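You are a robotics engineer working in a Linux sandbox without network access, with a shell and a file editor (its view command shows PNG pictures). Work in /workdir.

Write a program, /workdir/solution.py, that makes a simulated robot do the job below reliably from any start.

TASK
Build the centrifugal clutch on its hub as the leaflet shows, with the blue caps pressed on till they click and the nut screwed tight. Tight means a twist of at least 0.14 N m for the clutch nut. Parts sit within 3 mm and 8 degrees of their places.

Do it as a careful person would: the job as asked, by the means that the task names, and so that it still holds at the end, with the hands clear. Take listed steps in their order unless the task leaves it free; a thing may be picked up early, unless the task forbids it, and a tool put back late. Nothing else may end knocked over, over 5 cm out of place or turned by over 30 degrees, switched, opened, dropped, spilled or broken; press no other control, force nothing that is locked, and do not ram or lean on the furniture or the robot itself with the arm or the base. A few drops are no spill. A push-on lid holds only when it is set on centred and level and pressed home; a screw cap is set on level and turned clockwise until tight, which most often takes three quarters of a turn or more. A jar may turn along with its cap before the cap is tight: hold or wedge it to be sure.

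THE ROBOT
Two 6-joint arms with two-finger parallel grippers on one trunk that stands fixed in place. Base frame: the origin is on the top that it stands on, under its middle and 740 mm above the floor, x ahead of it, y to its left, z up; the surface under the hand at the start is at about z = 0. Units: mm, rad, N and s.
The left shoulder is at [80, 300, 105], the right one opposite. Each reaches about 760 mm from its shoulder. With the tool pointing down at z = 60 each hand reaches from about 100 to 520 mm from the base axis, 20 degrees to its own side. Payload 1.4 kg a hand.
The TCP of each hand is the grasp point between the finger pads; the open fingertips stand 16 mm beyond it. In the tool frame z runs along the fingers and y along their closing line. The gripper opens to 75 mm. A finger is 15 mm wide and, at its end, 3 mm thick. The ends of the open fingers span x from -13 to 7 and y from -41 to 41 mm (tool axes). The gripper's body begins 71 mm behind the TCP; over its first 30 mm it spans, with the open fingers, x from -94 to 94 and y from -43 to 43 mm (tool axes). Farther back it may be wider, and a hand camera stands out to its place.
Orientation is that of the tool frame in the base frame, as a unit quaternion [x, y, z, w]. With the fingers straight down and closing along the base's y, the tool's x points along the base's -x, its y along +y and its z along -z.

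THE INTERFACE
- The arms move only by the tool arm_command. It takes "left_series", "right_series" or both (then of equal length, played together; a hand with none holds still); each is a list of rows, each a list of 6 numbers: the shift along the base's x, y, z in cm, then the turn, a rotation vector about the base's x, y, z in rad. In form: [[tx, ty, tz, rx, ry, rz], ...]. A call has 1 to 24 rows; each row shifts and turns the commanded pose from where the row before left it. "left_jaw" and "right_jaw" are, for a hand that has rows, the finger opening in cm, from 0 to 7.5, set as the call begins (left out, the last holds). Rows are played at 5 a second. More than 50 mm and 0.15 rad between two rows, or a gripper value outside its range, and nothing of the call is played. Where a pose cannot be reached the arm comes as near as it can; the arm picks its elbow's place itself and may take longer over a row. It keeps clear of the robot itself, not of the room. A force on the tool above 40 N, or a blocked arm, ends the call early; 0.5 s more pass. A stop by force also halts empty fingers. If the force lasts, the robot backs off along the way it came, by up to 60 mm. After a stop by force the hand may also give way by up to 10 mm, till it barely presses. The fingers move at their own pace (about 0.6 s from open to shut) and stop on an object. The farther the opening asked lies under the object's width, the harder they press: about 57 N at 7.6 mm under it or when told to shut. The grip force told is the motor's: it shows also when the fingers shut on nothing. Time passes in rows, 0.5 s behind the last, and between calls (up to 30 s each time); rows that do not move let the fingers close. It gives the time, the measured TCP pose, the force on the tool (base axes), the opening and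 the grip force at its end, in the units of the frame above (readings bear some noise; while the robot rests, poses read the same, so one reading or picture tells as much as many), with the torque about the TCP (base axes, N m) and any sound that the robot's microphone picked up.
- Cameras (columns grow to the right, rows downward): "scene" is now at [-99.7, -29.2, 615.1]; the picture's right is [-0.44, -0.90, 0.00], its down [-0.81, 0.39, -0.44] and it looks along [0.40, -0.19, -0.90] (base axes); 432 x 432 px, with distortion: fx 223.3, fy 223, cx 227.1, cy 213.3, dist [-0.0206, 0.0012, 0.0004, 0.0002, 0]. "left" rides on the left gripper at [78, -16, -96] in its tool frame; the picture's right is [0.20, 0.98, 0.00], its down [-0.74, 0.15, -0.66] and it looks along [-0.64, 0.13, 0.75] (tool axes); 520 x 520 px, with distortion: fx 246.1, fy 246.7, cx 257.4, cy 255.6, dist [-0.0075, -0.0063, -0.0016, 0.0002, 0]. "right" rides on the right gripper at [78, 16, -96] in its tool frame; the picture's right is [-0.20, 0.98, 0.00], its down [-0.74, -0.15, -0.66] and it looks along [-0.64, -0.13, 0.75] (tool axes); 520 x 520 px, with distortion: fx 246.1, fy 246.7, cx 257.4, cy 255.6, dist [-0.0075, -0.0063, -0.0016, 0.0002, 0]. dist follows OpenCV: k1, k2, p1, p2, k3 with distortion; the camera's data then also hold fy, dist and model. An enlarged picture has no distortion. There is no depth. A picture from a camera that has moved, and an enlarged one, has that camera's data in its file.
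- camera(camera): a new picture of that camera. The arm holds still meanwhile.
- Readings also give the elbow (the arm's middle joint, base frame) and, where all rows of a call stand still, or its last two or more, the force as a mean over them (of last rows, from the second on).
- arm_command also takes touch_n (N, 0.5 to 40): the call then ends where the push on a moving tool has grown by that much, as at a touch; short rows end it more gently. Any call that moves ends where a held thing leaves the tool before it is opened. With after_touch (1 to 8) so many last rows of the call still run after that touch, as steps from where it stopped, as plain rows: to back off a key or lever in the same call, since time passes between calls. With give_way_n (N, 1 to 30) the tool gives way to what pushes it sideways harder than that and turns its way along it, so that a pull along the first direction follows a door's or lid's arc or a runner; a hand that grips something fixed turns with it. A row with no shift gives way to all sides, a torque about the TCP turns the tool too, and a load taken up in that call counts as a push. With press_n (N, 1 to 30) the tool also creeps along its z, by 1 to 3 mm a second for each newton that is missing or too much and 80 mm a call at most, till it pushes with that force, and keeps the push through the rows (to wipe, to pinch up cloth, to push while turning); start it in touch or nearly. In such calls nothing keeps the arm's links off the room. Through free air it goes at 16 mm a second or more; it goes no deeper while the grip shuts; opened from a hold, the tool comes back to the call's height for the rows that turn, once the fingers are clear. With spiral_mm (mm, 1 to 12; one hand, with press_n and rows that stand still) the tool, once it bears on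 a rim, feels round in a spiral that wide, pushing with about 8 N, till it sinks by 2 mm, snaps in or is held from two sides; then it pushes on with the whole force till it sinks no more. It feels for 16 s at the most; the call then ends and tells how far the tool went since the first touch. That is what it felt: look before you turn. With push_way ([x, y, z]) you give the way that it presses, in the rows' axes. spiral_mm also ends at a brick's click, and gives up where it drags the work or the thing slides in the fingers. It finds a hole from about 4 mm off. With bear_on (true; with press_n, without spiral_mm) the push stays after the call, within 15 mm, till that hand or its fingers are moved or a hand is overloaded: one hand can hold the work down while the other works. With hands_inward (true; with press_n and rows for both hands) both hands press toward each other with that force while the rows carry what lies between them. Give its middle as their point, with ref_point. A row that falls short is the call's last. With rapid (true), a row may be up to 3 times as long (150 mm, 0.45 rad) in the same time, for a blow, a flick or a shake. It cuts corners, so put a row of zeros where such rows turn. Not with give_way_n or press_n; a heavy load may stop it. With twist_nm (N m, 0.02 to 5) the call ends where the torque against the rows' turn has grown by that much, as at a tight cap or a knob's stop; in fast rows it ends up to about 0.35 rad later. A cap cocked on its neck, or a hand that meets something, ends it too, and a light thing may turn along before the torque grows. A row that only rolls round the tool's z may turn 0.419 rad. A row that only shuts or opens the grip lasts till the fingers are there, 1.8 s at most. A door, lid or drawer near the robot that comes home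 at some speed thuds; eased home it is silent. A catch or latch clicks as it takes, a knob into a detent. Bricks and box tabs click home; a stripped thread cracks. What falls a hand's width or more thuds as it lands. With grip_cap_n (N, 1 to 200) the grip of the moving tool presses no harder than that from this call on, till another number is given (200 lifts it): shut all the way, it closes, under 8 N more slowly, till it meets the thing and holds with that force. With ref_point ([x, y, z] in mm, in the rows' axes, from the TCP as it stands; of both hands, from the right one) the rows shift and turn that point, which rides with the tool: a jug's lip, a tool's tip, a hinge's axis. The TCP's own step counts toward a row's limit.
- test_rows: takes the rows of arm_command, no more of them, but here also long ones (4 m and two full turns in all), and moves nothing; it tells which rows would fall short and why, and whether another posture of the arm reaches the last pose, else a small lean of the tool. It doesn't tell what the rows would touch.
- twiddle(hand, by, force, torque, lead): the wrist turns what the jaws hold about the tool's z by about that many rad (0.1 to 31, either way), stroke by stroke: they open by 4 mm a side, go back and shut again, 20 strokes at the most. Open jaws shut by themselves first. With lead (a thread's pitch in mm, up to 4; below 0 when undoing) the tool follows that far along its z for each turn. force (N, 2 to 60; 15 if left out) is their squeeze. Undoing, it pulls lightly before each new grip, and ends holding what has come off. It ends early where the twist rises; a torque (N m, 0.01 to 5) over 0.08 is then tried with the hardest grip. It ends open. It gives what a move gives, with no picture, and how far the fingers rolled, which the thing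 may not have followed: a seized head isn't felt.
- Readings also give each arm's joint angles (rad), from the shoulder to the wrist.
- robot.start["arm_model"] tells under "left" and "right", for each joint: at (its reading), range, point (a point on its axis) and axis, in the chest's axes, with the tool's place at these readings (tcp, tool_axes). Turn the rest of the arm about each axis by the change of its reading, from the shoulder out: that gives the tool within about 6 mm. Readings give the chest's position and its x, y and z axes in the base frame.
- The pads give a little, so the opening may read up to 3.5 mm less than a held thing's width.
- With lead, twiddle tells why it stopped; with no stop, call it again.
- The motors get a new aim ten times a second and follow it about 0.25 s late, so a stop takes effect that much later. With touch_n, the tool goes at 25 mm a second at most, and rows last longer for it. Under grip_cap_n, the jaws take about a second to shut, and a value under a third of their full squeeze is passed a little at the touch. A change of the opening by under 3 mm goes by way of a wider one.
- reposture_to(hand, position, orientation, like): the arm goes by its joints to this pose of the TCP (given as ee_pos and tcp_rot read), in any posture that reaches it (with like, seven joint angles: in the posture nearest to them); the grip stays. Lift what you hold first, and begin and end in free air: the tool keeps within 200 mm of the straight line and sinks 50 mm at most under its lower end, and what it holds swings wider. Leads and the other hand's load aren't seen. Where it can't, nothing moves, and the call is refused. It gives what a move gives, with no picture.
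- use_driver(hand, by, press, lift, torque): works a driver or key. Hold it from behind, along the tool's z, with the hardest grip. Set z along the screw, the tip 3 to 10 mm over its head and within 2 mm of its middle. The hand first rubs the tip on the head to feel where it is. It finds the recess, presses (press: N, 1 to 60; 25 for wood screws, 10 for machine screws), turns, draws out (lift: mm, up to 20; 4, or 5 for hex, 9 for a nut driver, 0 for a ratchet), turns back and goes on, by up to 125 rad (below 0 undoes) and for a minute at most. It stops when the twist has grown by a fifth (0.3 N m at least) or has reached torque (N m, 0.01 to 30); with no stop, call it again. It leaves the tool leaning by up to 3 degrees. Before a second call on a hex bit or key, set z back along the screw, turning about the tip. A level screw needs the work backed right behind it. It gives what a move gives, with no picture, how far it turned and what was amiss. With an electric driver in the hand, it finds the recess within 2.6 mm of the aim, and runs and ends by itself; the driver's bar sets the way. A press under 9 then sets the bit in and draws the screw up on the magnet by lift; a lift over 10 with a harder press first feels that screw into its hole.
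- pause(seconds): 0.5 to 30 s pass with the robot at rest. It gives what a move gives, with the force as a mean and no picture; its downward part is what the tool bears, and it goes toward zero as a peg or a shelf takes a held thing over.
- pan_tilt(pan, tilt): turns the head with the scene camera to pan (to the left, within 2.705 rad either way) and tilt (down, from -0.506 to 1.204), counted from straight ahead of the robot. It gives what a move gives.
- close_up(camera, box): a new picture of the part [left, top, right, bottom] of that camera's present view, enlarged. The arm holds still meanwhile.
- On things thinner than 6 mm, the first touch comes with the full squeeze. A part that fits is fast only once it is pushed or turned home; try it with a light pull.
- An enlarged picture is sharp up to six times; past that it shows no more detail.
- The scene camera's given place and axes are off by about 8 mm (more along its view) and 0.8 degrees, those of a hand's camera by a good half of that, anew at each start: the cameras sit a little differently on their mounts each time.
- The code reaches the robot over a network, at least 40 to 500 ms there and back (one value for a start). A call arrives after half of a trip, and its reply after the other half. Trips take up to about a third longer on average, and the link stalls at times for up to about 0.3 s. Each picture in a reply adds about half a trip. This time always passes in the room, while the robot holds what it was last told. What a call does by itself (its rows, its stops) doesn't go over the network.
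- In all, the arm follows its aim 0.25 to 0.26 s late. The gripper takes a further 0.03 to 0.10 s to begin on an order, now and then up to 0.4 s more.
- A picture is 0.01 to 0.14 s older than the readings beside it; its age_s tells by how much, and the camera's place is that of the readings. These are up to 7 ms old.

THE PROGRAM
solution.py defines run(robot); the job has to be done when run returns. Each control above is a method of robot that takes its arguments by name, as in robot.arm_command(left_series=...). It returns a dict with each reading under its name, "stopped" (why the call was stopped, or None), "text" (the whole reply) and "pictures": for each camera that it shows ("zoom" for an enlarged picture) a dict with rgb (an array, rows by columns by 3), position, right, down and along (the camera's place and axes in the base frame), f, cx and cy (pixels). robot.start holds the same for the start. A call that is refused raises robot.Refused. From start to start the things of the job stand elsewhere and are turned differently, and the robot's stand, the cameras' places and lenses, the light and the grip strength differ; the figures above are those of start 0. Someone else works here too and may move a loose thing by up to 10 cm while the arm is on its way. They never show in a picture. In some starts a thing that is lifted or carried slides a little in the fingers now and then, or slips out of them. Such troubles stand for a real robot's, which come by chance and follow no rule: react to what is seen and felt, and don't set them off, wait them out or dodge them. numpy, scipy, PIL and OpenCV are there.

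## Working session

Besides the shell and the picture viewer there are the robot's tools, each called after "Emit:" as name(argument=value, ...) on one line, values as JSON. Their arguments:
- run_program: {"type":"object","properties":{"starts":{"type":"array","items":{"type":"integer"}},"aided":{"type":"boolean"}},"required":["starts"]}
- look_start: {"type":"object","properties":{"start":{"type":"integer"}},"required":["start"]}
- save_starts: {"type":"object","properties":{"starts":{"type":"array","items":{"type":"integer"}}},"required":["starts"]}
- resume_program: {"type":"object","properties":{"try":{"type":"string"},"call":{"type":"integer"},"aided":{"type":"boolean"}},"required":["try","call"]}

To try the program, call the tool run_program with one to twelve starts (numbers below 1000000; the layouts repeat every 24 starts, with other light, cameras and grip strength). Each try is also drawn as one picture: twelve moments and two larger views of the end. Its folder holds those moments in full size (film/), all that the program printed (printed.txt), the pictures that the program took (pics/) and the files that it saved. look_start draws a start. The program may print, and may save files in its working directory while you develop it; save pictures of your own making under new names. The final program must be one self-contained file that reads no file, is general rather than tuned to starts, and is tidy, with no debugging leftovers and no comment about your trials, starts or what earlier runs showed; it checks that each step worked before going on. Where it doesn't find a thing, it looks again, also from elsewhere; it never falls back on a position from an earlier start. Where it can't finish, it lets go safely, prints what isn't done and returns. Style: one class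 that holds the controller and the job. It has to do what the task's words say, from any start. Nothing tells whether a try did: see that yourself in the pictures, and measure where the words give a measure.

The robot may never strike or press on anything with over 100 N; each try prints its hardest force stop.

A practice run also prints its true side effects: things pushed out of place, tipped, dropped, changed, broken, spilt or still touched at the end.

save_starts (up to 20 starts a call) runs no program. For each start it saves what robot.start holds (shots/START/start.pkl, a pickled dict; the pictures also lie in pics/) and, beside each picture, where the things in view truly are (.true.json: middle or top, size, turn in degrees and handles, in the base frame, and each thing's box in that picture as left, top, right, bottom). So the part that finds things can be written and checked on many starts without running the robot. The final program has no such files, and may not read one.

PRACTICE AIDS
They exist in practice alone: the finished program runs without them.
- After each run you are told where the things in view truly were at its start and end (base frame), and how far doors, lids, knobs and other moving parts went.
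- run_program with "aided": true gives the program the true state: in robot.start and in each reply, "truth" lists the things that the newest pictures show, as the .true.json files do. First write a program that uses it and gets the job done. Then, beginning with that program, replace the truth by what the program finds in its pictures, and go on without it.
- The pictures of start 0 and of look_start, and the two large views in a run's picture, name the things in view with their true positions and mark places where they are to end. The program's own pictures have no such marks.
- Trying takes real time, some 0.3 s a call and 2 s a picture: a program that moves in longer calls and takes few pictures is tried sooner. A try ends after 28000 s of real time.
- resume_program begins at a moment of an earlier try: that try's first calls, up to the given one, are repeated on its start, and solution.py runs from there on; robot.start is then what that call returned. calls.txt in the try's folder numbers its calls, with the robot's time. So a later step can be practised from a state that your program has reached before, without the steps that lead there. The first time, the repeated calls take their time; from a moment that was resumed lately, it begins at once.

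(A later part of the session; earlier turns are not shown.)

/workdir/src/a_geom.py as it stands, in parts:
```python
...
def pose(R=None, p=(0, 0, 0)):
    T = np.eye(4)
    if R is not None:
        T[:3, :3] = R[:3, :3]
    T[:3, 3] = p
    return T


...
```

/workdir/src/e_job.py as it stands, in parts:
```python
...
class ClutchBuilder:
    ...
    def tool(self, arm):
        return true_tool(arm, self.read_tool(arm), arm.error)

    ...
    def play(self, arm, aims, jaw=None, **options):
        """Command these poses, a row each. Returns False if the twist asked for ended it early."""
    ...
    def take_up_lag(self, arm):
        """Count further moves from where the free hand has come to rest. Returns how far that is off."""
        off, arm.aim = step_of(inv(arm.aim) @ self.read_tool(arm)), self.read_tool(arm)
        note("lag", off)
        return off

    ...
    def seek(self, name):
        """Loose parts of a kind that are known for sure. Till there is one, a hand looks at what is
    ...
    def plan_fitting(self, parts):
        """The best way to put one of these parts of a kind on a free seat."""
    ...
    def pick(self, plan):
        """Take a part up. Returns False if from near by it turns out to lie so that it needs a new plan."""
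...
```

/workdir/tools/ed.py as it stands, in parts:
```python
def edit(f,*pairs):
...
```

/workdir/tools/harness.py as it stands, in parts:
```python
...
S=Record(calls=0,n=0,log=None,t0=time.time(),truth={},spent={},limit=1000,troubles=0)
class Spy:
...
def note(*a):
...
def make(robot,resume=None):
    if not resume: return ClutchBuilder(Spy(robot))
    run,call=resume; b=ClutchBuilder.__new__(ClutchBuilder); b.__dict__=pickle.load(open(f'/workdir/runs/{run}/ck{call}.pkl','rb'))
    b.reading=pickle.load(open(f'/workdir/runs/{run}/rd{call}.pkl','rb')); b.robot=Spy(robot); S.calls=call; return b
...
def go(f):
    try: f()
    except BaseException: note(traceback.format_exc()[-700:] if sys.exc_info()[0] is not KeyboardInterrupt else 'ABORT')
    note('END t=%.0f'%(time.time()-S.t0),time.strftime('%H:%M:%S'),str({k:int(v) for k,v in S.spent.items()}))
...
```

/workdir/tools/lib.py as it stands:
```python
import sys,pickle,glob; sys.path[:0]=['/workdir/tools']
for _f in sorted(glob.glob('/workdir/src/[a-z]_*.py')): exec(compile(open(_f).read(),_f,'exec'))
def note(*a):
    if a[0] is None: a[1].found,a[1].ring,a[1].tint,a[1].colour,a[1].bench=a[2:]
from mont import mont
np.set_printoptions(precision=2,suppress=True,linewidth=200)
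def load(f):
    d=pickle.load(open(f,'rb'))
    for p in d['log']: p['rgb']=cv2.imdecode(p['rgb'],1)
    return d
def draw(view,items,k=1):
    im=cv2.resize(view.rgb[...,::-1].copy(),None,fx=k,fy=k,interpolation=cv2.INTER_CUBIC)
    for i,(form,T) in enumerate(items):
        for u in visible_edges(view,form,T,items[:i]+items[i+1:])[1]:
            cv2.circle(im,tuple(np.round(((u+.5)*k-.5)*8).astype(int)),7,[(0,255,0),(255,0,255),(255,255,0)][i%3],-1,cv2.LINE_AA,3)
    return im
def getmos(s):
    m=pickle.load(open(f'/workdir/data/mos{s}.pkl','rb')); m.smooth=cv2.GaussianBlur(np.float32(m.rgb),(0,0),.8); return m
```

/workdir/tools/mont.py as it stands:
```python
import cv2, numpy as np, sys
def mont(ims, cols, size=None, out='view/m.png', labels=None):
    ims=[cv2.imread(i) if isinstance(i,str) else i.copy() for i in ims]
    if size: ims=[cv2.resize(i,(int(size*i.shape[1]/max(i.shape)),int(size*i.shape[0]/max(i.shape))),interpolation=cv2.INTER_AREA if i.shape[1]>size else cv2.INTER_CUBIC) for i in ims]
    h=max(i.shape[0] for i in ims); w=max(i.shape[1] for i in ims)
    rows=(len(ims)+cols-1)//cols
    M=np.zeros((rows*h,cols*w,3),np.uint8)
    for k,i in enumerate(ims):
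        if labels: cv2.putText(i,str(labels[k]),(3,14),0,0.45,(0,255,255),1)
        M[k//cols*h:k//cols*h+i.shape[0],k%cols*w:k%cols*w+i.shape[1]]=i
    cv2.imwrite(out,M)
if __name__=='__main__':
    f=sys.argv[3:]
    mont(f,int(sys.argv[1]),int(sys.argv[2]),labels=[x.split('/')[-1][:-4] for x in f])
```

```bash
cd /workdir; sed -n 420,810p src/e_job.py
```

```text
        joints = joints_to_reach(arm, poses)
        spare = np.minimum(slack(joints), slack(joints_to_reach(arm, shift(0, 0, rise) @ poses)))
        costs = np.where((spare > 0.015) & (poses[..., 2, 2] < -0.6), 2 * np.exp(-np.abs(spare) / 0.05), np.inf)
        costs += 0.05 * joints[..., 5] ** 2
        fair = np.isfinite(costs)
        if fair.any():
            poses, balls, blocks = poses[fair], hand_balls(opening), self.blocks(without)
            sightline = np.c_[np.linspace(BETWEEN_TIPS, inv(arm.mount)[:3, 3], 14)[2:], np.full(12, 6)]
            costs[fair] += (crowding(clearance(poses, balls, blocks) / 2)
                            + crowding((clearance(poses, balls, self.floors) + 2) / 0.7)
                            + crowding(np.minimum(*(body_gap(arm, shift(0, 0, up) @ poses, opening) for up in (0, 40))) / 8)
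                            + np.clip(1 - clearance(poses, sightline, blocks) / 5, 0, 1.5)
                            + sum(2 * np.exp(-(norm((poses - T)[:, :2, 3]) / 25) ** 2 - (norm((poses - T)[:, :3, 0]) / 0.5) ** 2)
                                  for T in self.mishaps))
        return costs

    def plan(self, arm, part, places, rise, leans=LEANS):
        """The ways for an arm to take a part and set it on one of these places."""
        puts = np.array(places)[:, None] @ KINDS[part.name].turns
        tipped_grasps = end_grasps if tipping(part.pose) == tipping(places[0]) else righting_grasps
        for grasp in upright_grasps(part, leans) if upright(part) else tipped_grasps(part):
            taking = self.pose_costs(arm, part.pose @ grasp.taking, grasp.width + 11, 15, part)
            if np.isfinite(taking).any():
                putting = self.pose_costs(arm, puts @ grasp.putting, grasp.width + 4, rise, part).min(1)
                for index, place in enumerate(places):
                    yield Record(cost=grasp.cost + taking.min() + putting[index], arm=arm, part=part, index=index, place=place,
                                 taking=grasp.taking[taking.argmin()], putting=grasp.putting, width=grasp.width)

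    def plan_fitting(self, parts):
        """The best way to put one of these parts of a kind on a free seat."""
        name, step = parts[0].name, STEPS[parts[0].name]
        seats = [self.hub @ step.seats[seat] for seat in self.free_seats(name)]
        arms = [self.screwing_arm()] if name == "nut" else self.arms
        rise = step.entries[0] + 4 - seats[0][2, 3]
        return cheapest(plan for arm in arms for part in parts if upright(part)
                        for plan in self.plan(arm, part, seats, rise, [0] if name == "nut" else LEANS))

    def plan_relay(self, parts, tipped):
        """The best way to set one of these parts on the bench, standing where it is easy
        to take and fit, or lying where it is easy to stand up."""
        name = parts[0].name
        parts = [part for part in parts if tipping(part.pose) - tipped in (0, 90)]
        if not parts:
            return cheapest([])
        places, stands = self.free_places(name, tipped), self.free_places(name, 0)
        onward = [cheapest(plan for arm in self.arms for plan in self.plan(arm, there, stands, 15)).cost + 3 if tipped
                  else self.plan_fitting([there]).cost for there in (Record(name=name, pose=place) for place in places)]
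        plans = [plan for arm in self.arms for part in parts for plan in self.plan(arm, part, places, 15)]
        for plan in plans:
            plan.cost += min(onward[plan.index], 50) + 1.5 + 2 * self.relays
        return cheapest(plans)

    def free_places(self, name, tipped):
        """Poses for a part on the bare bench, with room round them, that both hands reach."""
        sort = KINDS[name]
        spots = np.mgrid[140:400:20, -200:201:20, 0:1].reshape(3, -1).T
        room = gaps(spots, self.floors[1:] + self.blocks()) - sort.span
        merit = np.minimum(room, 50) - np.maximum(np.max([norm((spots - arm.foot)[:, :2]) for arm in self.arms], 0) - 360, 0) / 4
        first = spots[merit.argmax()]
        second = spots[np.where(norm(spots - first) > 50, merit, -999).argmax()]
        part = Record(name=name, pose=pose(rot(X * tipped * DEG)) @ shift(*-sort.middle))
        turns = turns_of(12) if tipped else turns_of(8)[:max(8 // len(sort.turns), 1)]
        return [shift(*spot - lowest(part) * Z) @ turn @ part.pose for spot in (first, second) for turn in turns]

    def stroke(self, arm):
        """The nut's seat in turns 5 degrees apart, as far round clockwise as an arm can follow."""
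        seats = self.hub @ STEPS["nut"].seats[0] @ np.r_[turns_of(72), turns_of(72)][::-1]
        nut = next((part for part in self.fitted if part.name == "nut"), None)
        costs = self.pose_costs(arm, seats @ NUT_GRASP, 32, 9, nut)
        return max(np.split(seats, np.nonzero(costs > 7)[0]), key=len)[2:-3]

    def screwing_arm(self):
        return max(self.arms, key=lambda arm: len(self.stroke(arm)) - norm(arm.foot - self.hub[:3, 3]) / 20)

    def best_turn(self, arm, place, grasp, rise):
        """Of the turns in which the held part suits a place, the easiest for the arm."""
        places = place @ KINDS[arm.part.name].turns
        return places[self.pose_costs(arm, places @ grasp, arm.width + 4, rise, arm.part).argmin()]

    # ------------------------------------------------------------ handling parts

    def check_grip(self, arm):
        if abs(self.opening(arm) + 1 - arm.width) > 4:
            raise RuntimeError(f"the {arm.part.name} is not between the fingers")

    def pick(self, plan):
        """Take a part up. Returns False if from near by it turns out to lie so that it needs a new plan."""
        arm, part, sort = plan.arm, plan.part, KINDS[plan.part.name]
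        self.take_over(arm)
        grasp, wide = plan.taking, plan.width + 11
        planned = part.pose @ grasp
        above = max(each[2] for each in part_blocks(part)) - apply(planned, BETWEEN_TIPS)[2]
        self.travel(arm, raised(arm, planned, planned[2, 3] + above + 28), jaw=wide if self.opening(arm) > wide else None)
        if not self.sight_part(arm, part, 5, any_turn=True):
            self.forget(part)
            raise RuntimeError(f"the {part.name} is not where it was seen")
        target = part.pose @ grasp
        room = clearance(target, hand_balls(wide), self.blocks(part))
        if room < -3 or norm(rotvec(inv(planned) @ target)) > 12 * DEG:
            return False
        self.glide(arm, [joints_to_reach(arm, raised(arm, target, target[2, 3] + above + 5))], jaw=wide)
        if not self.sight_part(arm, part, 1):
            raise RuntimeError(f"the {part.name} is lost from sight")
        target = part.pose @ grasp
        self.glide(arm, [joints_to_reach(arm, target)])
        self.settle(arm, BETWEEN_TIPS, apply(target, BETWEEN_TIPS), 0.9, 3)
        note("pick", part.name, step_of(inv(target) @ self.tool(arm)))
        if norm((self.tool(arm) - target)[:3, 3]) > 4:
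            raise RuntimeError(f"the fingers do not get round the {part.name}")
        arm.part, arm.grasp, arm.width = part, plan.putting if upright(part) else grasp, plan.width
        self.forget(part)
        self.play(arm, [shift(0, 0, -2 * (part.name == "washer")) @ arm.aim], jaw=0, grip_cap_n=sort.force)
        note("grip", self.opening(arm), self.reading[arm.side + "_grip_force"])
        try:
            self.check_grip(arm)
            self.slide(arm, 14 * Z, 7)
            self.sight_load(arm)
        except RuntimeError:
            self.glide(arm, [joints_to_reach(arm, target)])
            self.let_go(arm, wide)
            raise
        return True

    def let_go(self, arm, opening):
        """Take the load off the fingers, open them and draw them up."""
        arm.part = None
        self.play(arm, sweep(arm.foot, joints_for(arm.foot, arm.aim), arm.joints))
        self.play(arm, [arm.aim] * 2, jaw=max(opening, self.opening(arm) + 4), grip_cap_n=200)
        self.rise(arm, 6, 14, 30)

    def load_foot(self, arm):
        """The middle of the held part's foot, in the tool frame."""
        return apply(inv(arm.grasp), KINDS[arm.part.name].foot)

    def lower_to(self, arm, height, beyond, within):
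        """Lower the held part to a height; where it catches, ease it round under a light push."""
        point = self.load_foot(arm)
        self.slide(arm, (height - beyond - apply(true_tool(arm, arm.aim, arm.error), point)[2]) * Z, 5)
        for radius in (5, 7.5, None):
            note("lowered", height, apply(self.tool(arm), point)[2], self.reading[arm.side + "_ft_force"], self.opening(arm))
            self.check_grip(arm)
            if apply(self.tool(arm), point)[2] < height + within:
                return True
            if radius:
                circle = [shift(*polar(radius, angle), 0) @ arm.aim for angle in np.arange(12) * np.pi / 4]
                self.play(arm, circle + [arm.aim])
        return False

    def hover(self, arm, seat, height):
        """Hold the part level and right above its seat, with its foot at a height."""
        above = shift(0, 0, height - seat[2, 3]) @ seat
        for _ in range(3):
            T = above @ arm.grasp
            self.glide(arm, [joints_to_reach(arm, raised(arm, T, z)) for z in np.linspace(self.tool(arm)[2, 3], T[2, 3], 3)])
            self.sight_load(arm)
            self.sight_hub(arm)
            askew = norm(rotvec(inv(above @ arm.grasp) @ self.tool(arm)))
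            if askew < DEG:
                break
        if askew > 4 * DEG:
            raise RuntimeError(f"the {arm.side} arm cannot hold the {arm.part.name} level over its seat")
        self.settle(arm, self.load_foot(arm), apply(above, KINDS[arm.part.name].foot), 0.6)
        note("settled", step_of(inv(above) @ self.tool(arm) @ inv(arm.grasp)))

    def set_down(self, arm, place, grasp):
        """Stand the held part on the bench, with the hand as it is in that grasp."""
        part, target = arm.part, self.best_turn(arm, place, grasp, 15) @ grasp
        self.travel(arm, shift(0, 0, 18) @ target)
        self.check_grip(arm)
        self.slide(arm, -22 * Z, 6)
        note("SETDOWN", angle_between((self.tool(arm) @ inv(arm.grasp))[:3, 2], Z) / DEG, lowest(Record(name=part.name, pose=self.tool(arm) @ inv(arm.grasp))), self.tool(arm)[2, :3], self.reading[arm.side + "_ft_force"])
        self.let_go(arm, arm.width + 11)
        self.remember(part.name, place, 1 if upright(part) and not self.unsure else SURE)

    def put_on(self, plan):
        """Lower the held part onto its seat, let it go and see how it sits."""
        arm, part, step = plan.arm, plan.part, STEPS[plan.part.name]
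        height, nut = plan.place[2, 3], part.name == "nut"
        seat = self.stroke(arm)[0] if nut else self.best_turn(arm, plan.place, arm.grasp, step.entries[0] + 4 - height)
        high = shift(0, 0, SHAFT_TOP + 14 - height) @ seat @ arm.grasp
        self.travel(arm, raised(arm, high, high[2, 3]))
        if KINDS[part.name].span > 30:
            self.sight_load(arm)
        self.check_grip(arm)
        self.sight_hub(arm)
        self.heard, self.unchecked_seat = "", self.free_seats(part.name)[plan.index]
        for _ in range(3):
            self.hover(arm, seat, step.entries[0] + 2.5)
            if self.start_thread(arm) if nut else all(self.lower_to(arm, entry - 4, 6, 0.5) for entry in step.entries):
                break
        else:
            raise RuntimeError(f"the {part.name} does not go on")
        if not nut:
            self.lower_to(arm, height + step.short, 7, 3)
        self.let_go(arm, arm.width + 5)
        if not self.inspect(arm, part.name):
            raise RuntimeError(f"the {part.name} is not seen on its seat")

    def inspect(self, arm, name):
        """Look for a part on the seat last worked at. It counts as fitted if it sits right, and else as still loose."""
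        seat, leeway = self.unchecked_seat, STEPS[name].short * (name == "nut")
        right = Record(name=name, pose=self.hub @ STEPS[name].seats[seat], seat=seat, clicked=self.clicked())
        part = Record(name=name, pose=shift(0, 0, leeway) @ right.pose)
        self.sight_hub(arm, right)
        if not self.sight_part(arm, part, 2.5, any_turn=name != "plate"):
            return False
        if name == "washer" and any(self.sight_part(arm, each, 0.5) for each in self.fitted if each.name == "bearing"):
            return False  # a washer would hide the bearing: that was the drum's boss
        off, self.unchecked_seat = middle(part) - middle(right), None
        note("INSPECT", name, off, angle_between(part.pose[:3, 2], Z) / DEG)
        if norm(off[:2]) < 5 and off[2] < 4 + leeway and part.pose[2, 2] > np.cos(7 * DEG):
            right.pose = part.pose if name == "nut" else right.pose
            self.fitted.append(right)
        else:
            self.remember(name, part.pose, 1)
        return True

    # ------------------------------------------------------------ the caps and the nut

    def clicked(self):
        """Whether a cap was heard to snap on, and not to pop off again."""
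        return max(self.heard.rfind("snap"), self.heard.rfind("click")) > self.heard.rfind("pop")

    def press_cap(self, cap):
        """Press a cap with the shut fingertips till it clicks, or firmly if it has clicked before."""
        targets = cap.pose @ turns_of(ROUND) @ leaning(0, (KINDS["cap"].height + 5) * Z)
        arm = min(self.arms, key=lambda arm: self.pose_costs(arm, targets, 3, 6, cap).min() + arm.resting)
        self.take_over(arm)
        target, self.heard = targets[self.pose_costs(arm, targets, 3, 6, cap).argmin()], ""
        self.travel(arm, shift(0, 0, 6) @ target, jaw=3)
        self.sight_hub(arm)
        self.glide(arm, [joints_to_reach(arm, target)])
        self.settle(arm, BETWEEN_TIPS, apply(target, BETWEEN_TIPS), 1)
        idle = self.reading[arm.side + "_ft_force"][2]
        for _ in range(10):
            self.slide(arm, -7 * Z, 3)
            note("pressed", step_of(inv(target) @ self.tool(arm)), self.reading[arm.side + "_ft_force"])
            if self.clicked() or abs(self.reading[arm.side + "_ft_force"][2] - idle) > (12 if cap.clicked else 20):
                break
        self.rise(arm, 0, 10, 20)
        cap.clicked |= self.clicked()
        if not cap.clicked:
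            raise RuntimeError("a cap has not clicked")
        return True

    def turn_nut(self, arm, seats, height, **options):
        """Lead the fingers through these turns of the nut, with its foot at a height."""
        joints = joints_to_reach(arm, shift(0, 0, height - seats[0][2, 3]) @ seats @ arm.grasp)
        return self.play(arm, [tool_at(arm.foot, each) for each in np.clip(joints, *JOINT_RANGE)], **options)

    def start_thread(self, arm):
        """Set the nut on the shaft, give it a first turn, and try with a light pull whether it has caught."""
        stroke = self.stroke(arm)
        stroke = stroke[norm((stroke @ arm.grasp - self.tool(arm))[:, :3, 0]).argmin():]
        top = stroke[0][2, 3] + STEPS["nut"].short
        self.lower_to(arm, top, 4, 1.5)
        if self.turn_nut(arm, stroke, top - 4, twist_nm=0.3):
            self.slide(arm, 12 * Z, 6)
            note("pulled", apply(self.tool(arm), self.load_foot(arm))[2], self.reading[arm.side + "_ft_force"])
            if apply(self.tool(arm), self.load_foot(arm))[2] < top + 3.5:
                return True
        done = norm((stroke @ arm.grasp - self.tool(arm))[:, :3, 0]).argmin()
        self.turn_nut(arm, stroke[done::-1], top + 6)
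        return False

    def tighten(self, nut):
        """Run the nut down stroke by stroke till it stands firm against the wrist."""
        arm = self.screwing_arm()
        self.take_over(arm)
        stroke, arm.grasp = self.stroke(arm), NUT_GRASP
        self.travel(arm, raised(arm, stroke[0] @ arm.grasp, SHAFT_TOP + 42))
        self.play(arm, [arm.aim], jaw=32, grip_cap_n=200)
        self.sight_hub(arm)
        self.glide(arm, [joints_to_reach(arm, raised(arm, stroke[0] @ arm.grasp, nut.pose[2, 3] + up)) for up in (36, 28, 21)])
        at, limit, idle = 0, 0.25, 0.05
        for _ in range(30):
            self.sight_part(arm, nut, 1, any_turn=True)
            height = np.clip(nut.pose[2, 3], stroke[0][2, 3], stroke[0][2, 3] + 8) - PITCH / 2
            start = np.abs(wrap(heading(stroke[:12, :2, 0].T) - heading(nut.pose[:, 0]), np.pi / 3)).argmin()
            back = np.linspace(at, start, abs(at - start) // 4 + 2).round().astype(int)
            self.turn_nut(arm, stroke[[*back[1:], start]], height, rapid=True)
            self.take_up_lag(arm)
            self.turn_nut(arm, stroke[[start]], height, jaw=0)
            if abs(self.opening(arm) - KINDS["nut"].width) > 4:
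                raise RuntimeError("the nut is not between the fingers")
            tight = False
            if self.turn_nut(arm, stroke[start + 1:], height, twist_nm=limit):
                idle = self.reading[arm.side + "_torque"][2]
            else:
                self.play(arm, [self.hub @ spin(-turn * DEG) @ inv(self.hub) @ arm.aim for turn in (3.5, 7, 7, 7)])
                tight, limit = self.reading[arm.side + "_torque"][2] - idle > TIGHT, min(limit + 0.03, 0.4)
            note("stroke", start, nut.pose[2, 3], self.opening(arm), idle, self.reading[arm.side + "_torque"][2], self.reading[arm.side + "_ft_force"])
            nut.pose = pose(self.tool(arm) @ inv(arm.grasp), apply(self.hub, height * Z))
            if tight:
                self.let_go(arm, 32)
                return True
            self.play(arm, [arm.aim], jaw=32)
            at = norm((stroke - nut.pose)[:, :3, 0]).argmin()
        raise RuntimeError("the nut does not get tight")

    # ------------------------------------------------------------ the whole job

    def clear_hands(self):
        """Set down what a hand still holds, and open fingers that are shut on something."""
        for arm in self.arms:
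            if arm.part and self.opening(arm) > 3:
                places = self.free_places(arm.part.name, tipping(arm.part.pose))
                self.set_down(arm, min(places, key=lambda place: self.pose_costs(
                    arm, place @ KINDS[arm.part.name].turns @ arm.grasp, self.opening(arm), 15).min()), arm.grasp)
            elif not arm.resting:
                self.let_go(arm, 20)

    def insist(self, action, *arguments, tries):
        """Repeat an action till it has worked. After a mishap, clear the hands and trust nothing seen before."""
        for _ in range(tries):
            try:
                if self.unsure:
                    self.clear_hands()
                if action(*arguments):
                    self.mishaps, self.relays, self.unsure = [], 0, False
                    return True
            except (RuntimeError, self.robot.Refused) as trouble:
                print(f"Trying again: {trouble}.")
                note("TROUBLE", trouble)
                self.mishaps += [self.tool(arm) for arm in self.arms if not arm.resting]
                self.unsure = True
        return False

    def fit_one(self, name, left):
        """Do the next thing that it takes to fit a part of this kind. Returns whether only so many seats are left."""
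        if self.unchecked_seat is not None:
            point = apply(self.hub @ STEPS[name].seats[self.unchecked_seat], KINDS[name].middle)
            arm = self.nearest_arm(point)
            self.look_at(arm, point)
            self.inspect(arm, name)
            self.unchecked_seat = None
        if len(self.free_seats(name)) > left:
            parts, self.unsure = self.seek(name), False
            direct = self.plan_fitting(parts)
            plan = direct if direct.cost < 4 else cheapest([direct, self.plan_relay(parts, 0), self.plan_relay(parts, 90)])
            note("PLAN", name, direct.cost, plan.cost)
            if plan.cost == np.inf:
                self.forget(parts[0])
                self.mirages.append(parts[0])
                raise RuntimeError(f"no hand can take a {name}")
            if self.pick(plan):
                if plan is direct:
                    self.put_on(plan)
                else:
                    self.relays += upright(plan.part)
                    self.set_down(plan.arm, plan.place, plan.arm.grasp if upright(plan.part) else plan.putting)
        return len(self.free_seats(name)) <= left

    def build(self):
        """Follow the leaflet. Returns what is not done."""
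        if self.hub is None:
            for arm in self.arms:
                self.find_fingers(arm)
            if not self.insist(self.find_hub, tries=3):
                return ["the hub was not found, so nothing is built"]
        undone = []
        for name, step in STEPS.items():
            for left in reversed(range(len(step.seats))):
                if len(self.free_seats(name)) <= left:
                    continue
                checkpoint(self)
                if not self.insist(self.fit_one, name, left, tries=12):
                    return undone + [f"{each}: {len(self.free_seats(each))} not fitted" for each in STEPS if self.free_seats(each)]
                if name == "cap" and not (self.insist(self.press_cap, self.fitted[-1], tries=3) or self.fitted[-1].clicked):
                    undone.append("a cap was pressed but not heard to click")
        checkpoint(self)
        if not self.insist(self.tighten, self.fitted[-1], tries=4):
            undone.append("the nut is not tight")
        return undone

    def withdraw(self):
        self.rest()
        return True


def run(robot):
    builder = ClutchBuilder(robot)
    undone = builder.build()
    builder.insist(builder.withdraw, tries=4)
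    print("Not done: " + "; ".join(undone) + "." if undone else "The clutch is built.")
```

```bash
cd /workdir; cat src/c_arm.py; cat tools/harness.py; cat tools/sh.sh tools/tr.sh tools/v.sh; cat tools/ed.py; cat tools/assemble.py
```

```text
# ---------------------------------------------------------------- the arms
# Joint angles count about the axes below for both arms, from an arm stretched straight up.

ARM_FEET = {"left": np.array([60.0, 300, 105]), "right": np.array([60.0, -300, 105])}
JOINT_AXES = np.array([Z, Y, Y, Y, X, Z])
LINKS = np.array([[20, 0, 0], [0, 0, 264], [-60, 0, 245], [0, 0, 74], [0, 0, 0], [44, 0, 166.3]])
JOINT_RANGE = np.array([[-2.58, -1.535, 0.3, -1.535, -1.535, -2.059],
                        [2.58, 2.059, 3.054, 1.535, 1.535, 2.059]])
REST = np.array([0, -0.6, 1.55, 0.4, 0, 0])
BACKLASH = 0.1 * DEG

# The mast and the arms' feet as capsules: start, run and radius.
BODY = [([26, 0, 0], 600 * Z - 261 * X, 6), ([-5, 0, 0], 13 * Z, 29),
        *[([x, y - 69, 25], 138 * Y, 16) for x, y, _ in ARM_FEET.values()],
        *[([x, y, 0], 97 * Z, 37) for x, y, _ in ARM_FEET.values()]]

# What makes an arm's readings differ from the truth: offsets of the six joints, and small steps
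# of its foot, of its tool, and of its tool in the present posture alone. Usual values and spreads.
UNITS = np.r_[[DEG] * 6, [1, 1, 1, DEG, DEG, DEG] * 3]
USUAL_ERROR = UNITS * np.r_[0, 0.65, 0.2, 0, 0, 0, 0, 0, 0, 0, -1, 0, 1.3, 0, -0.8, 0, 0.15, -0.3, np.zeros(6)]
ERROR_SPREAD = UNITS * np.r_[1.2, 0.4, 0.5, 2.3, 1.5, 2.3, 10, 7, 2, 0.3, 0.3, 0.1,
                             0.5, 0.5, 0.5, 0.3, 0.3, 0.2, 0.9, 0.9, 0.9, 0.3, 0.3, 0.25]


def tool_at(foot, joints):
    R, place = np.eye(3), foot
    for axis, link, angle in zip(JOINT_AXES, LINKS, joints):
        R = R @ rot(axis * angle)
        place = place + R @ link
    return pose(R, place)


def joints_for(foot, T):
    """The joint angles for a tool pose, or for many; out of range where it is out of reach."""
    R = T[..., :3, :3]
    wrist = T[..., :3, 3] - R @ LINKS[5] - foot
    turn = np.arctan2(wrist[..., 1], wrist[..., 0])
    cos, sin = np.cos(turn)[..., None], np.sin(turn)[..., None]
    outward, sideways = cos * R[..., 0, :] + sin * R[..., 1, :], cos * R[..., 1, :] - sin * R[..., 0, :]
    pitch = np.arctan2(outward[..., 2], R[..., 2, 2])
    pitch = wrap(pitch - 2) + 2
    out = norm(wrist[..., :2]) - LINKS[0, 0] - LINKS[3, 2] * np.sin(pitch)
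    up = wrist[..., 2] - LINKS[3, 2] * np.cos(pitch)
    upper, fore = norm(LINKS[1:3])
    bend = np.arccos(np.clip((out ** 2 + up ** 2 - upper ** 2 - fore ** 2) / (2 * upper * fore), -1, 1))
    shoulder = np.arctan2(out, up) - np.arctan2(fore * np.sin(bend), upper + fore * np.cos(bend))
    elbow = bend - np.arctan2(LINKS[2, 0], LINKS[2, 2])
    return np.stack([turn, shoulder, elbow, pitch - shoulder - elbow,
                     -np.arcsin(np.clip(sideways[..., 2], -1, 1)),
                     np.arctan2(sideways[..., 0], sideways[..., 1])], -1)


def slack(joints):
    """How far the joint nearest to its limit is from it."""
    return np.minimum(joints - JOINT_RANGE[0], JOINT_RANGE[1] - joints).min(-1)


def body_gap(arm, poses, opening):
    """About how much nearer to its body the robot would let the hand come."""
    balls = np.array([[91, -19 * np.sign(arm.foot[1]), -91, 36], [-45, 0, -176, 70]] +
                     [[x, side * y, z, radius] for side in (-1, 1) for x, y, z, radius in
                      ([-73, 25, -57, 52], [-8, 25, -57, 52], [-16, opening / 2, -20, 56], [0, opening / 2, 8, 44])])
    points, least = riding(poses, balls), np.inf
    for start, run, radius in BODY:
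        along = np.clip((points - start) @ run / (run @ run), 0, 1)[..., None]
        least = np.minimum(least, norm(points - start - along * run) - radius - balls[:, 3])
    return least.min(-1)


def true_tool(arm, read, error):
    """Where the tool is when it is read at this pose."""
    joints = joints_for(arm.foot, read) + error[:6] + [arm.play, 0, 0, 0, 0, 0]
    return shift(*arm.foot) @ nudge(error[6:12]) @ tool_at(np.zeros(3), joints) @ nudge(error[12:18] + error[18:])


def joints_to_reach(arm, T):
    """The joint readings at which the tool truly is at this pose, or at these poses."""
    foot, tool = shift(*arm.foot) @ nudge(arm.error[6:12]), nudge(arm.error[12:18] + arm.error[18:])
    return joints_for(np.zeros(3), inv(foot) @ T @ inv(tool)) - arm.error[:6]


def raised(arm, T, height):
    """The pose lifted to a height, and leaning outward as far as the wrist then needs."""
    place = np.r_[T[:2, 3], height]
    across = np.cross(unit((place - arm.foot) * [1, 1, 0]), Z)
    poses = np.array([pose(rot(across * lean * DEG) @ T[:3, :3], place) for lean in range(0, 60, 2)])
    return poses[np.argmax(np.minimum(slack(joints_to_reach(arm, poses)), 0.01))]


def sweep(foot, start, end):
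    """Tool poses, a row apart, on the even way between two sets of joint angles."""
    fine = [tool_at(foot, joints) for joints in np.linspace(start, end, 9)]
    steps = np.array([step_of(inv(a) @ b) for a, b in zip(fine, fine[1:])])
    rows = int(8 * max(norm(steps[:, :3]).max() / 42, norm(steps[:, 3:]).max() / 0.135)) + 1
    return [tool_at(foot, joints) for joints in np.linspace(start, end, rows + 1)[1:]]
"""dev harness: tracing, checkpoints, resume"""
import lib,os,time,traceback
from lib import *
S=Record(calls=0,n=0,log=None,t0=time.time(),truth={},spent={},limit=1000,troubles=0)
class Spy:
    def __init__(s,r): s.r=r; s.start=r.start; s.Refused=r.Refused
    def __getattr__(s,k):
        def f(**kw):
            S.calls+=1
            if S.calls>S.limit: raise KeyboardInterrupt('call limit')
            t=time.time(); r=getattr(s.r,k)(**kw); S.last=r; S.spent[k]=S.spent.get(k,0)+time.time()-t
            if r.get('pictures'): S.truth=r.get('truth')
            extra=[l for l in r['text'].split('\n') if not l.startswith(('stops so far','clock','left','right','chest','head')) and 'times; it has' not in l and l.strip() not in ('','taken')]
            if extra: note('TEXT',k,' | '.join(extra)[:400])
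            return r
        return f
def fmt(x):
    if isinstance(x,(np.ndarray,list)):
        x=np.array(x,float)
        if x.shape==(6,): x=x/UNITS[6:12]
        return '['+' '.join('%.1f'%v for v in x.ravel())+']'
    return '%.2f'%x if isinstance(x,(float,np.floating)) else str(x)
def note(*a):
    if a[0] is None:
        if not hasattr(a[1],'rgb'): a[1].dbg=(a[2].score,a[2].shown,a[3],a[4]); return
        view,p,f=a[1:]; f=sorted([q for q in f if norm(middle(q)-middle(p))<10],key=lambda q:-q.merit); im=view.rgb[...,::-1].copy()
        pickle.dump((Record(**{**view.__dict__,'smooth':None}),p),open('cl%d.pkl'%S.calls,'wb'))
        for q in f[:1]:
            for u in visible_edges(view,KINDS[p.name].form,inv(view.pose)@q.pose)[1]: cv2.circle(im,tuple(np.round(u*8).astype(int)),8,(0,255,0),-1,cv2.LINE_AA,3)
        cv2.imwrite('t%04d.jpg'%S.calls,im)
        other=[q for q in f if angle_between(q.pose[:3,2],f[0].pose[:3,2])>1]
        return note('close',p.name,p.merit,tipping(p.pose),'->',*([f[0].merit,tipping(f[0].pose),*f[0].dbg] if f else []),*(['other',other[0].merit] if other else []))
    if S.log is None: S.log=open('trace.txt','w')
    print(S.calls,*map(fmt,a),file=S.log,flush=True)
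    S.troubles=0 if a[0]=='CK' else S.troubles+(a[0]=='TROUBLE')
    if a[0]=='TROUBLE' and S.troubles>=4: raise KeyboardInterrupt('troubles')
def trace(view,tag,form,found,guess,others=()):
    if found: note(tag,found.score,found.shown,step_of(inv(guess)@found.pose))
    else: note(tag,'nothing')
    im=view.rgb[...,::-1].copy(); cv2.drawContours(im,cv2.findContours(view.masked,cv2.RETR_LIST,cv2.CHAIN_APPROX_SIMPLE)[0],-1,(255,0,255))
    for u in visible_edges(view,form,found.pose if found else guess,others)[1]: cv2.circle(im,tuple(np.round(u*8).astype(int)),8,(0,255,0),-1,cv2.LINE_AA,3)
    cv2.putText(im,'%s %.2f'%(tag,found.score if found else 0),(3,510),0,.6,(0,255,255),2); cv2.imwrite('t%04d.jpg'%S.calls,im,[1,85])
    name=[k for k,v in KINDS.items() if v.form is form]
    with open('views.pkl','ab') as f: pickle.dump(dict(call=S.calls,tag=tag,name=name[0] if name else 'hub',jpg=cv2.imencode('.jpg',view.rgb,[1,96,cv2.IMWRITE_JPEG_SAMPLING_FACTOR,cv2.IMWRITE_JPEG_SAMPLING_FACTOR_444])[1],lens=view.lens,mask=cv2.imencode('.png',view.masked)[1],guess=guess,found=found),f)
def checkpoint(b):
    pickle.dump({k:v for k,v in b.__dict__.items() if k not in('robot','reading')} | {'arms':[Record(**{**a.__dict__,'view':Record(**{**a.view.__dict__,'smooth':None,'rgb':[0]*520,'masked':None})}) for a in b.arms]},open('ck%d.pkl'%S.calls,'wb'))
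    note('CK','t=%.0f'%(time.time()-S.t0),'clock',b.reading.get('clock'))
    pickle.dump({k:v for k,v in b.reading.items() if k not in('pictures','truth')},open('rd%d.pkl'%S.calls,'wb'))
def show(view,found,likeliest):
    im=draw(view,[(KINDS[p.name].form,inv(view.pose)@p.pose) for p in likeliest][:0])
    for p in found:
        u=project(view,apply(inv(view.pose),middle(p))).astype(int); ok=any(p is q for q in likeliest)
        cv2.putText(im,'%s %.2f'%(p.name,p.merit),(int(u[0])+12,int(u[1])-10),0,.7,(0,255,0) if ok else (0,0,255),2); cv2.circle(im,(int(u[0]),int(u[1])),3,(255,255,0),-1)
    cv2.imwrite('t%04d.jpg'%S.calls,im,[1,80])
    pickle.dump(Record(**{**view.__dict__,'smooth':None,'masked':None,'rgb':cv2.imencode('.jpg',view.rgb,[1,96,cv2.IMWRITE_JPEG_SAMPLING_FACTOR,cv2.IMWRITE_JPEG_SAMPLING_FACTOR_444])[1]}),open('sv%d.pkl'%S.calls,'wb'))
    note('SURVEY',len(likeliest),' '.join('%s%s %.2f%s%s'%('' if any(p is q for q in likeliest) else '~',p.name,p.merit,'' if upright(p) else 'T','h'*p.by_hand) for p in found if p.by_hand or (p.merit<.66 and any(p is q for q in likeliest)) or (p.merit>.5 and not any(p is q for q in likeliest)) or (not upright(p) and any(p is q for q in likeliest))))
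lib.note,lib.trace,lib.checkpoint,lib.show=note,trace,checkpoint,show
def make(robot,resume=None):
    if not resume: return ClutchBuilder(Spy(robot))
    run,call=resume; b=ClutchBuilder.__new__(ClutchBuilder); b.__dict__=pickle.load(open(f'/workdir/runs/{run}/ck{call}.pkl','rb'))
    b.reading=pickle.load(open(f'/workdir/runs/{run}/rd{call}.pkl','rb')); b.robot=Spy(robot); S.calls=call; return b
def full(robot,resume=None):
    b=make(robot,resume)
    def f():
        undone=b.build(); b.insist(b.withdraw,tries=4); note('UNDONE',str(undone))
        v=b.enlarge('scene',b.whole_view('scene'),project(b.whole_view('scene'),apply(inv(b.head)@b.hub,[[0,0,60]]))); cv2.imwrite('end.jpg',v.rgb[...,::-1])
    go(f)
def go(f):
    try: f()
    except BaseException: note(traceback.format_exc()[-700:] if sys.exc_info()[0] is not KeyboardInterrupt else 'ABORT')
    note('END t=%.0f'%(time.time()-S.t0),time.strftime('%H:%M:%S'),str({k:int(v) for k,v in S.spent.items()}))
def tru(word): return [(t['centre'],t['yaw'],t['tilt']) for t in (S.last.get('truth') or []) if word in t['name']]
#!/bin/sh
grep -v -E "^[0-9]+ (sight [0-9.]+ 0.(5[5-9]|[6789])|pick|lag|load 0.(5[89]|[6789])|settled|grip|lowered|pressed|fingers 0.[789]|jig 0.[789]|PLAN [a-z]+ [0-3]\.|stroke [0-9]+ (10|9[5-9])|TEXT arm_command heard: snap)" $(/workdir/tools/tr.sh $1)/trace.txt | awk '$2=="CK"{next} $2=="INSPECT"{printf "%s:%s%s %s %s ", $1,$3,$4,$5,$6; n=1; next} {if(n)print ""; n=0; print}' | cut -c1-600
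#!/bin/sh
# tr.sh [run] : newest run dir
ls -d /workdir/runs/${1:-}* | tail -1
#!/bin/bash
# v.sh run cols size calls...
d=$(/workdir/tools/tr.sh $1); c=$2; s=$3; shift 3; f=""
for n in "$@"; do f="$f $d/t$(printf %04d $n).jpg"; done
cd /workdir; python3 tools/mont.py $c $s $f
def edit(f,*pairs):
    s=open(f).read()
    for a,b in zip(pairs[::2],pairs[1::2]):
        if isinstance(a,tuple):
            assert s.count(a[0])==1,(s.count(a[0]),a[0]); i=s.index(a[0]); j=s.index(a[1],i+1) if a[1] else len(s); s=s[:i]+b+s[j:]
        else:
            assert s.count(a)==1,(s.count(a),a); s=s.replace(a,b)
    open(f,'w').write(s)
"""python3 tools/assemble.py [dev|resume run call]  -> writes solution.py (final by default)"""
import sys,re,glob
if len(sys.argv)>1:
    arg='' if sys.argv[1]=='dev' else ',(%r,%s)'%(sys.argv[2],sys.argv[3])
    open('/workdir/solution.py','w').write("import sys; sys.path.insert(0,'/workdir/tools')\nfrom harness import *\ndef run(robot): full(robot%s)\n"%arg); sys.exit()
s=''.join(open(f).read() for f in sorted(glob.glob('/workdir/src/[a-z]_*.py')))
s=''.join(l for l in s.splitlines(True) if not re.match(r'\s+(note|trace|show|checkpoint)\(',l))
compile(s,'solution.py','exec'); open('/workdir/solution.py','w').write(s); print(len(s.splitlines()),'lines; longest',max(map(len,s.splitlines())))
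```

```bash
cd /workdir; d=$(tools/tr.sh 042_start34); ls $d | head -20; sed -n '160,182p' $d/calls.txt | cut -c1-330; grep -E "^(16[0-9]|17[0-9]|18[0-5]) " $d/trace.txt | cut -c1-300
```

```text
calls.txt
ck12.pkl
ck148.pkl
ck173.pkl
ck246.pkl
ck305.pkl
ck330.pkl
ck353.pkl
ck379.pkl
ck404.pkl
ck437.pkl
ck471.pkl
ck534.pkl
ck57.pkl
ck602.pkl
ck625.pkl
ck647.pkl
ck680.pkl
ck80.pkl
cl122.pkl
160 161.5 s arm_command
161 161.6 s close_up
162 161.7 s close_up
163 162.6 s arm_command
164 163.4 s arm_command
165 164.1 s arm_command
166 164.9 s arm_command
167 166.1 s arm_command
168 167.4 s arm_command
169 168.2 s arm_command
170 169.3 s arm_command
171 170.9 s arm_command
172 170.9 s close_up
173 171.2 s close_up
174 175.9 s arm_command
175 176.7 s arm_command
176 177.8 s arm_command
177 179.4 s arm_command
178 184.3 s arm_command
179 185.1 s arm_command
180 186.3 s arm_command
181 187.8 s arm_command
182 189.0 s arm_command
161 load 0.67 0.60 [0.1 0.0 0.0 -0.0 -0.1 0.0]
162 sight 0.9 0.85 0.81 [-0.3 0.3 0.2 0.1 -0.0 0.0]
166 settled [0.3 0.4 -0.0 0.2 0.7 -0.2]
167 lowered 48.90 48.64 [-0.2 0.1 0.4] 10.50
168 lowered 39.10 39.28 [1.2 0.5 2.7] 10.50
172 sight 1.0 0.86 0.83 [-0.0 -0.2 -0.3 -0.1 -0.1 0.0]
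173 sight 2.5 0.62 1.00 [-0.4 -0.2 1.1 0.1 -0.1 -0.0]
173 INSPECT damper [-0.5 -0.1 1.0] 0.12
173 CK t=196 clock 170.90
173 PLAN damper 1.09 1.09
174 lag [-5.0 -20.6 -5.2 5.1 -1.5 0.1]
174 TROUBLE the right arm did not arrive
178 lag [1.3 -15.4 -13.5 -5.2 1.4 0.2]
178 TROUBLE the right arm did not arrive
182 lag [-0.2 -0.7 -0.1 0.2 -0.3 -0.0]
```

```bash
cd /workdir; d=$(tools/tr.sh 042_start45); grep -E "^(58[0-9]|59[0-9]|60[0-5]) " $d/trace.txt | cut -c1-300; d=$(tools/tr.sh 042_start43); grep -E "^(52[5-9]|53[0-9]|54[0-5]|62[5-9]|63[0-6]) " $d/trace.txt | cut -c1-300
```

```text
580 sight 1.4 0.95 0.12 [1.5 -1.2 -0.0 0.2 -0.2 -0.1]
582 load 0.57 0.94 [-0.0 -0.1 -0.1 -0.1 -0.0 -0.0]
583 sight 0.7 0.86 0.13 [-0.4 -0.9 0.2 0.0 -0.2 -0.1]
587 settled [-0.2 -0.5 0.5 0.7 -0.1 -0.1]
588 lowered 85.40 77.36 [1.2 0.9 -4.2] 42.30
589 lowered 54 46.93 [0.4 0.1 -4.2] 42.30
590 lowered 41.30 40.74 [1.2 2.3 3.2] 42.30
594 sight 1.1 0.90 0.12 [0.3 -0.7 -0.0 -0.2 0.1 -0.1]
595 sight 2.6 0.66 0.87 [-1.3 -0.0 -0.9 -0.0 0.0 -0.3]
595 INSPECT drum [-0.9 -0.9 -0.8] 0.04
595 CK t=880 clock 845.10
595 PLAN washer 2.75 2.75
596 lag [-20.5 1.1 -67.0 1.5 -3.2 -0.1]
596 TROUBLE the right arm did not arrive
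600 lag [-0.2 0.5 -1.1 -0.3 -0.3 -0.2]
525 sight 2.5 0.76 0.90 [0.3 -0.3 1.5 0.2 -0.1 -0.0]
525 INSPECT bearing [0.4 -0.1 1.5] 0.21
525 CK t=720 clock 669.90
525 PLAN drum 1.54 1.54
527 lag [-1.1 0.4 -3.6 0.4 -0.3 -0.1]
528 sight 5.3 0.78 0.82 [1.8 0.6 -0.4 0.6 -0.4 -0.3]
530 sight 1.8 0.78 0.91 [-0.0 0.3 0.1 0.3 0.1 -0.0]
531 pick drum [0.7 -0.4 0.1 0.2 0.1 -0.0]
532 grip 42.20 57.90
534 load 0.78 0.93 [-1.3 -0.3 0.5 -0.2 0.4 -0.1]
536 lag [-7.2 1.8 14.3 -2.0 -1.1 -0.0]
536 TROUBLE the right arm did not arrive
537 lag [-30.5 -95.7 -126.9 9.5 -5.8 -47.6]
537 TROUBLE the right arm did not arrive
538 lag [-5.2 -3.9 -4.9 1.9 -0.8 0.2]
539 SETDOWN 2.05 0.03 [0.1 -0.0 -1.0] [-0.6 0.4 -4.1]
543 lag [-6.6 -4.8 1.2 0.2 1.2 -0.0]
625 lowered 54 43.88 [0.0 -0.4 -3.7] 42.20
626 lowered 41.30 40.27 [2.1 -4.6 2.3] 42.20
630 sight 1.2 0.88 0.14 [0.1 -0.5 -0.5 -0.0 0.1 0.0]
631 sight 2.5 0.68 0.84 [-0.2 -0.4 -1.0 0.1 -0.0 -0.2]
631 INSPECT drum [0.2 -0.4 -0.9] 0.08
631 CK t=857 clock 802.00
631 PLAN washer 3.31 3.31
632 lag [20.9 -14.8 -95.1 3.7 -4.9 6.7]
632 TROUBLE the left arm did not arrive
636 lag [-1.2 1.0 -1.3 0.3 1.0 -0.1]
```

```bash
cd /workdir; python3 - <<'E'
import sys; sys.path.insert(0,'tools')
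from ed import edit
edit('tools/harness.py',"            if r.get('pictures'): S.truth=r.get('truth')\n","""            if r.get('pictures'): S.truth=r.get('truth')
            if k=='arm_command':
                with open('log.pkl','ab') as fh: pickle.dump((S.calls,kw,{a:b for a,b in r.items() if a not in('pictures','truth')}),fh)
""")
E
cat > solution.py <<'E'
import sys; sys.path.insert(0,'/workdir/tools')
from harness import *
def run(robot):
    b=make(robot,('042_start34',173))
    real=robot.arm_command
    class R:
        start=robot.start; Refused=robot.Refused
        def __getattr__(s,k):
            if k!='arm_command': return getattr(robot,k)
            def f(**kw):
                t=robot.test_rows(**{a:v for a,v in kw.items() if 'series' in a})
                note('TEST',len(list(kw.values())[0]),t['text'][:900])
                r=real(**kw); note('REPLY',r['text'][:200],'...',str(r['right_joint angles']),str(r['right_ee_pos']),str(r['left_ee_pos']))
                return r
            return f
    b.robot=Spy(R())
    def f():
        plan=b.plan_fitting(b.seek('damper'))
        note('part',plan.part.pose[:3,3],plan.arm.side,b.tool(plan.arm)[:3,3])
        try: b.pick(plan)
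        except RuntimeError as e: note(e)
        for _ in range(2):
            b.play(plan.arm,[plan.arm.aim]*3); b.take_up_lag(plan.arm)
    go(f)
E
ls runs | tail -5
```

```text
041_start70
042_start26
042_start34
042_start43
042_start45
```

Emit:
resume_program(try="042_start34", call=173)

```text
start 34: the program ran to its end; ended at 178 s after 6 calls; force stops 0; side effects: none; picture: runs/043_start34/film.png
truly, at the start (base frame, mm): clutch shoe middle [154.0, -160.0, 8.0], turned -44.0 degrees; bronze pivot bush middle [75.0, 149.0, 8.0], turned -144.0 degrees; clutch shoe middle [459.0, -140.0, 8.0], turned -123.0 degrees; clutch shoe middle [422.0, -346.0, 8.0], turned 49.0 degrees; side plate middle [295.0, -337.0, 6.0], turned 13.0 degrees; needle bearing middle [52.0, -85.0, 24.0], turned -8.0 degrees; sprocket drum middle [356.0, -524.0, 24.0], turned 59.0 degrees; thrust washer middle [291.0, 57.0, 11.0], turned -73.0 degrees; blue retaining cap middle [489.0, -51.0, 5.0], turned 128.0 degrees; clutch nut middle [342.0, 62.0, 17.0], turned 69.0 degrees; hand cleaner tin middle [665.0, 270.0, 50.0], turned -100.0 degrees; clutch leaflet middle [629.0, -130.0, 133.0], turned -90.0 degrees; rusty recoil spring middle [570.0, 520.0, 7.0], turned -90.0 degrees; scrap tray middle [170.0, 515.0, 14.0], turned -90.0 degrees; gasket set carton middle [675.0, -630.0, 55.0], turned -94.0 degrees
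truly, at the end (base frame, mm): rubber damper middle [346.0, -140.0, 46.0], turned -169.0 degrees; clutch shoe middle [154.0, -160.0, 8.0], turned -44.0 degrees; rubber damper middle [444.0, 20.0, 7.0], turned -47.0 degrees; clutch shoe middle [459.0, -140.0, 8.0], turned -123.0 degrees; bronze pivot bush middle [320.0, -166.0, 47.0], turned -33.0 degrees; clutch shoe middle [422.0, -346.0, 8.0], turned 49.0 degrees; side plate middle [295.0, -337.0, 6.0], turned 13.0 degrees; needle bearing middle [52.0, -85.0, 24.0], turned -8.0 degrees; sprocket drum middle [356.0, -524.0, 24.0], turned 59.0 degrees; thrust washer middle [291.0, 57.0, 11.0], turned -73.0 degrees; blue retaining cap middle [489.0, -51.0, 5.0], turned 128.0 degrees; blue retaining cap middle [265.0, 133.0, 14.0], turned 86.0 degrees; clutch nut middle [342.0, 62.0, 17.0], turned 69.0 degrees; clutch leaflet middle [629.0, -130.0, 133.0], turned -90.0 degrees; hand cleaner tin middle [665.0, 270.0, 50.0], turned -100.0 degrees
```

```bash
cd /workdir; cat runs/043_start34/trace.txt | cut -c1-900; python3 - <<'E'
import sys,pickle; sys.path.insert(0,'tools')
from lib import *
np.set_printoptions(precision=2,suppress=True,linewidth=160)
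f=open('runs/043_start34/log.pkl','rb')
c,kw,r=pickle.load(f)
print(np.array(kw['right_series'])); print(r['text'])
E
```

```text
173 part [451.2 16.1 0.0] right [349.6 -145.0 95.9]
174 TEST 18 every row is in reach
174 REPLY clock: 175.8
left_ee_pos: [341.9, 302.1, 524.3]
left_tcp_rot: [0.001, 0.628, 0.004, 0.778]
left_ft_force: [0.1, -0.7, 0.4]
left_torque: [0.0, 0.02, 0.0]
left_opening: 75.0
left_grip_force: 0.0
left_jo ... [0.792, 0.965, 0.0, 0.637, 1.384, 1.513, -1.393] [444.7, 42.1, 66.8] [341.9, 302.1, 524.3]
174 lag [-4.0 -16.4 -6.0 4.3 -1.4 0.0]
174 the right arm did not arrive
175 TEST 3 every row is in reach
175 REPLY clock: 177.1
left_ee_pos: [341.8, 302.1, 524.3]
left_tcp_rot: [0.001, 0.628, 0.004, 0.778]
left_ft_force: [0.4, 0.3, 0.3]
left_mean force: [-0.02, -0.29, 0.06]
left_torque: [0.02, 0.02, 0.0]
left_open ... [0.792, 0.965, 0.0, 0.637, 1.384, 1.513, -1.393] [444.7, 42.1, 66.9] [341.8, 302.1, 524.3]
175 lag [-0.0 -0.0 -0.1 0.0 0.0 0.0]
176 TEST 3 every row is in reach
176 REPLY clock: 178.3
left_ee_pos: [341.8, 302.1, 524.3]
left_tcp_rot: [0.001, 0.628, 0.004, 0.778]
left_ft_force: [-0.4, 0.4, 0.0]
left_mean force: [0.13, -0.25, 0.27]
left_torque: [0.01, 0.02, 0.03]
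left_ope ... [0.792, 0.965, 0.0, 0.635, 1.384, 1.513, -1.393] [444.7, 42.2, 66.9] [341.8, 302.1, 524.3]
176 lag [-0.1 -0.1 0.0 0.0 0.0 0.0]
176 END t=108 23:39:24 {'arm_command': 3}
[[-0.16 -0.07  2.23  0.   -0.01 -0.  ]
 [ 1.01  0.84  0.27 -0.   -0.02  0.13]
 [ 1.    0.9   0.22 -0.   -0.02  0.13]
 [ 0.98  0.97  0.18 -0.01 -0.02  0.13]
 [ 0.95  1.04  0.14 -0.01 -0.02  0.13]
 [ 0.91  1.1   0.1  -0.01 -0.02  0.13]
 [ 0.86  1.17  0.06 -0.01 -0.02  0.13]
 [ 0.8   1.24  0.02 -0.01 -0.02  0.13]
 [ 0.73  1.3  -0.02 -0.01 -0.02  0.13]
 [ 0.65  1.36 -0.05 -0.01 -0.02  0.13]
 [ 0.56  1.41 -0.09 -0.01 -0.02  0.13]
 [ 0.46  1.46 -0.12 -0.01 -0.02  0.13]
 [ 0.35  1.5  -0.15 -0.01 -0.02  0.13]
 [ 0.24  1.53 -0.19 -0.01 -0.02  0.13]
 [-0.01  0.05 -3.04 -0.02  0.03  0.  ]
 [-0.01  0.03 -2.32 -0.03  0.04  0.  ]
 [-0.    0.01 -0.77 -0.01  0.01  0.  ]
 [ 0.    0.    0.    0.    0.    0.  ]]
clock: 175.8
left_ee_pos: [341.9, 302.1, 524.3]
left_tcp_rot: [0.001, 0.628, 0.004, 0.778]
left_ft_force: [0.1, -0.7, 0.4]
left_torque: [0.0, 0.02, 0.0]
left_opening: 75.0
left_grip_force: 0.0
left_joint angles: [-0.012, -0.588, 0.0, 1.536, 0.41, 1.56, -0.003]
left_elbow: [-66.0, 298.2, 325.1]
right_ee_pos: [444.7, 42.1, 66.8]
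right_tcp_rot: [0.886, -0.457, -0.005, -0.083]
right_ft_force: [-4.1, -4.4, -1.6]
right_torque: [0.3, -0.32, -0.01]
right_opening: 17.4
right_grip_force: 0.1
right_joint angles: [0.792, 0.965, 0.0, 0.637, 1.384, 1.513, -1.393]
right_elbow: [227.0, -131.1, 255.0]
right joints allow a turn about the tool's z of: [0.175, -0.524]
chest position: [0.1, -0.0, 105.2]
chest axes: [[1.0, 0.0, 0.0], [0.0, 1.0, 0.0], [0.0, 0.0, 1.0]]
head pan, tilt: [-0.183, 1.101]
```

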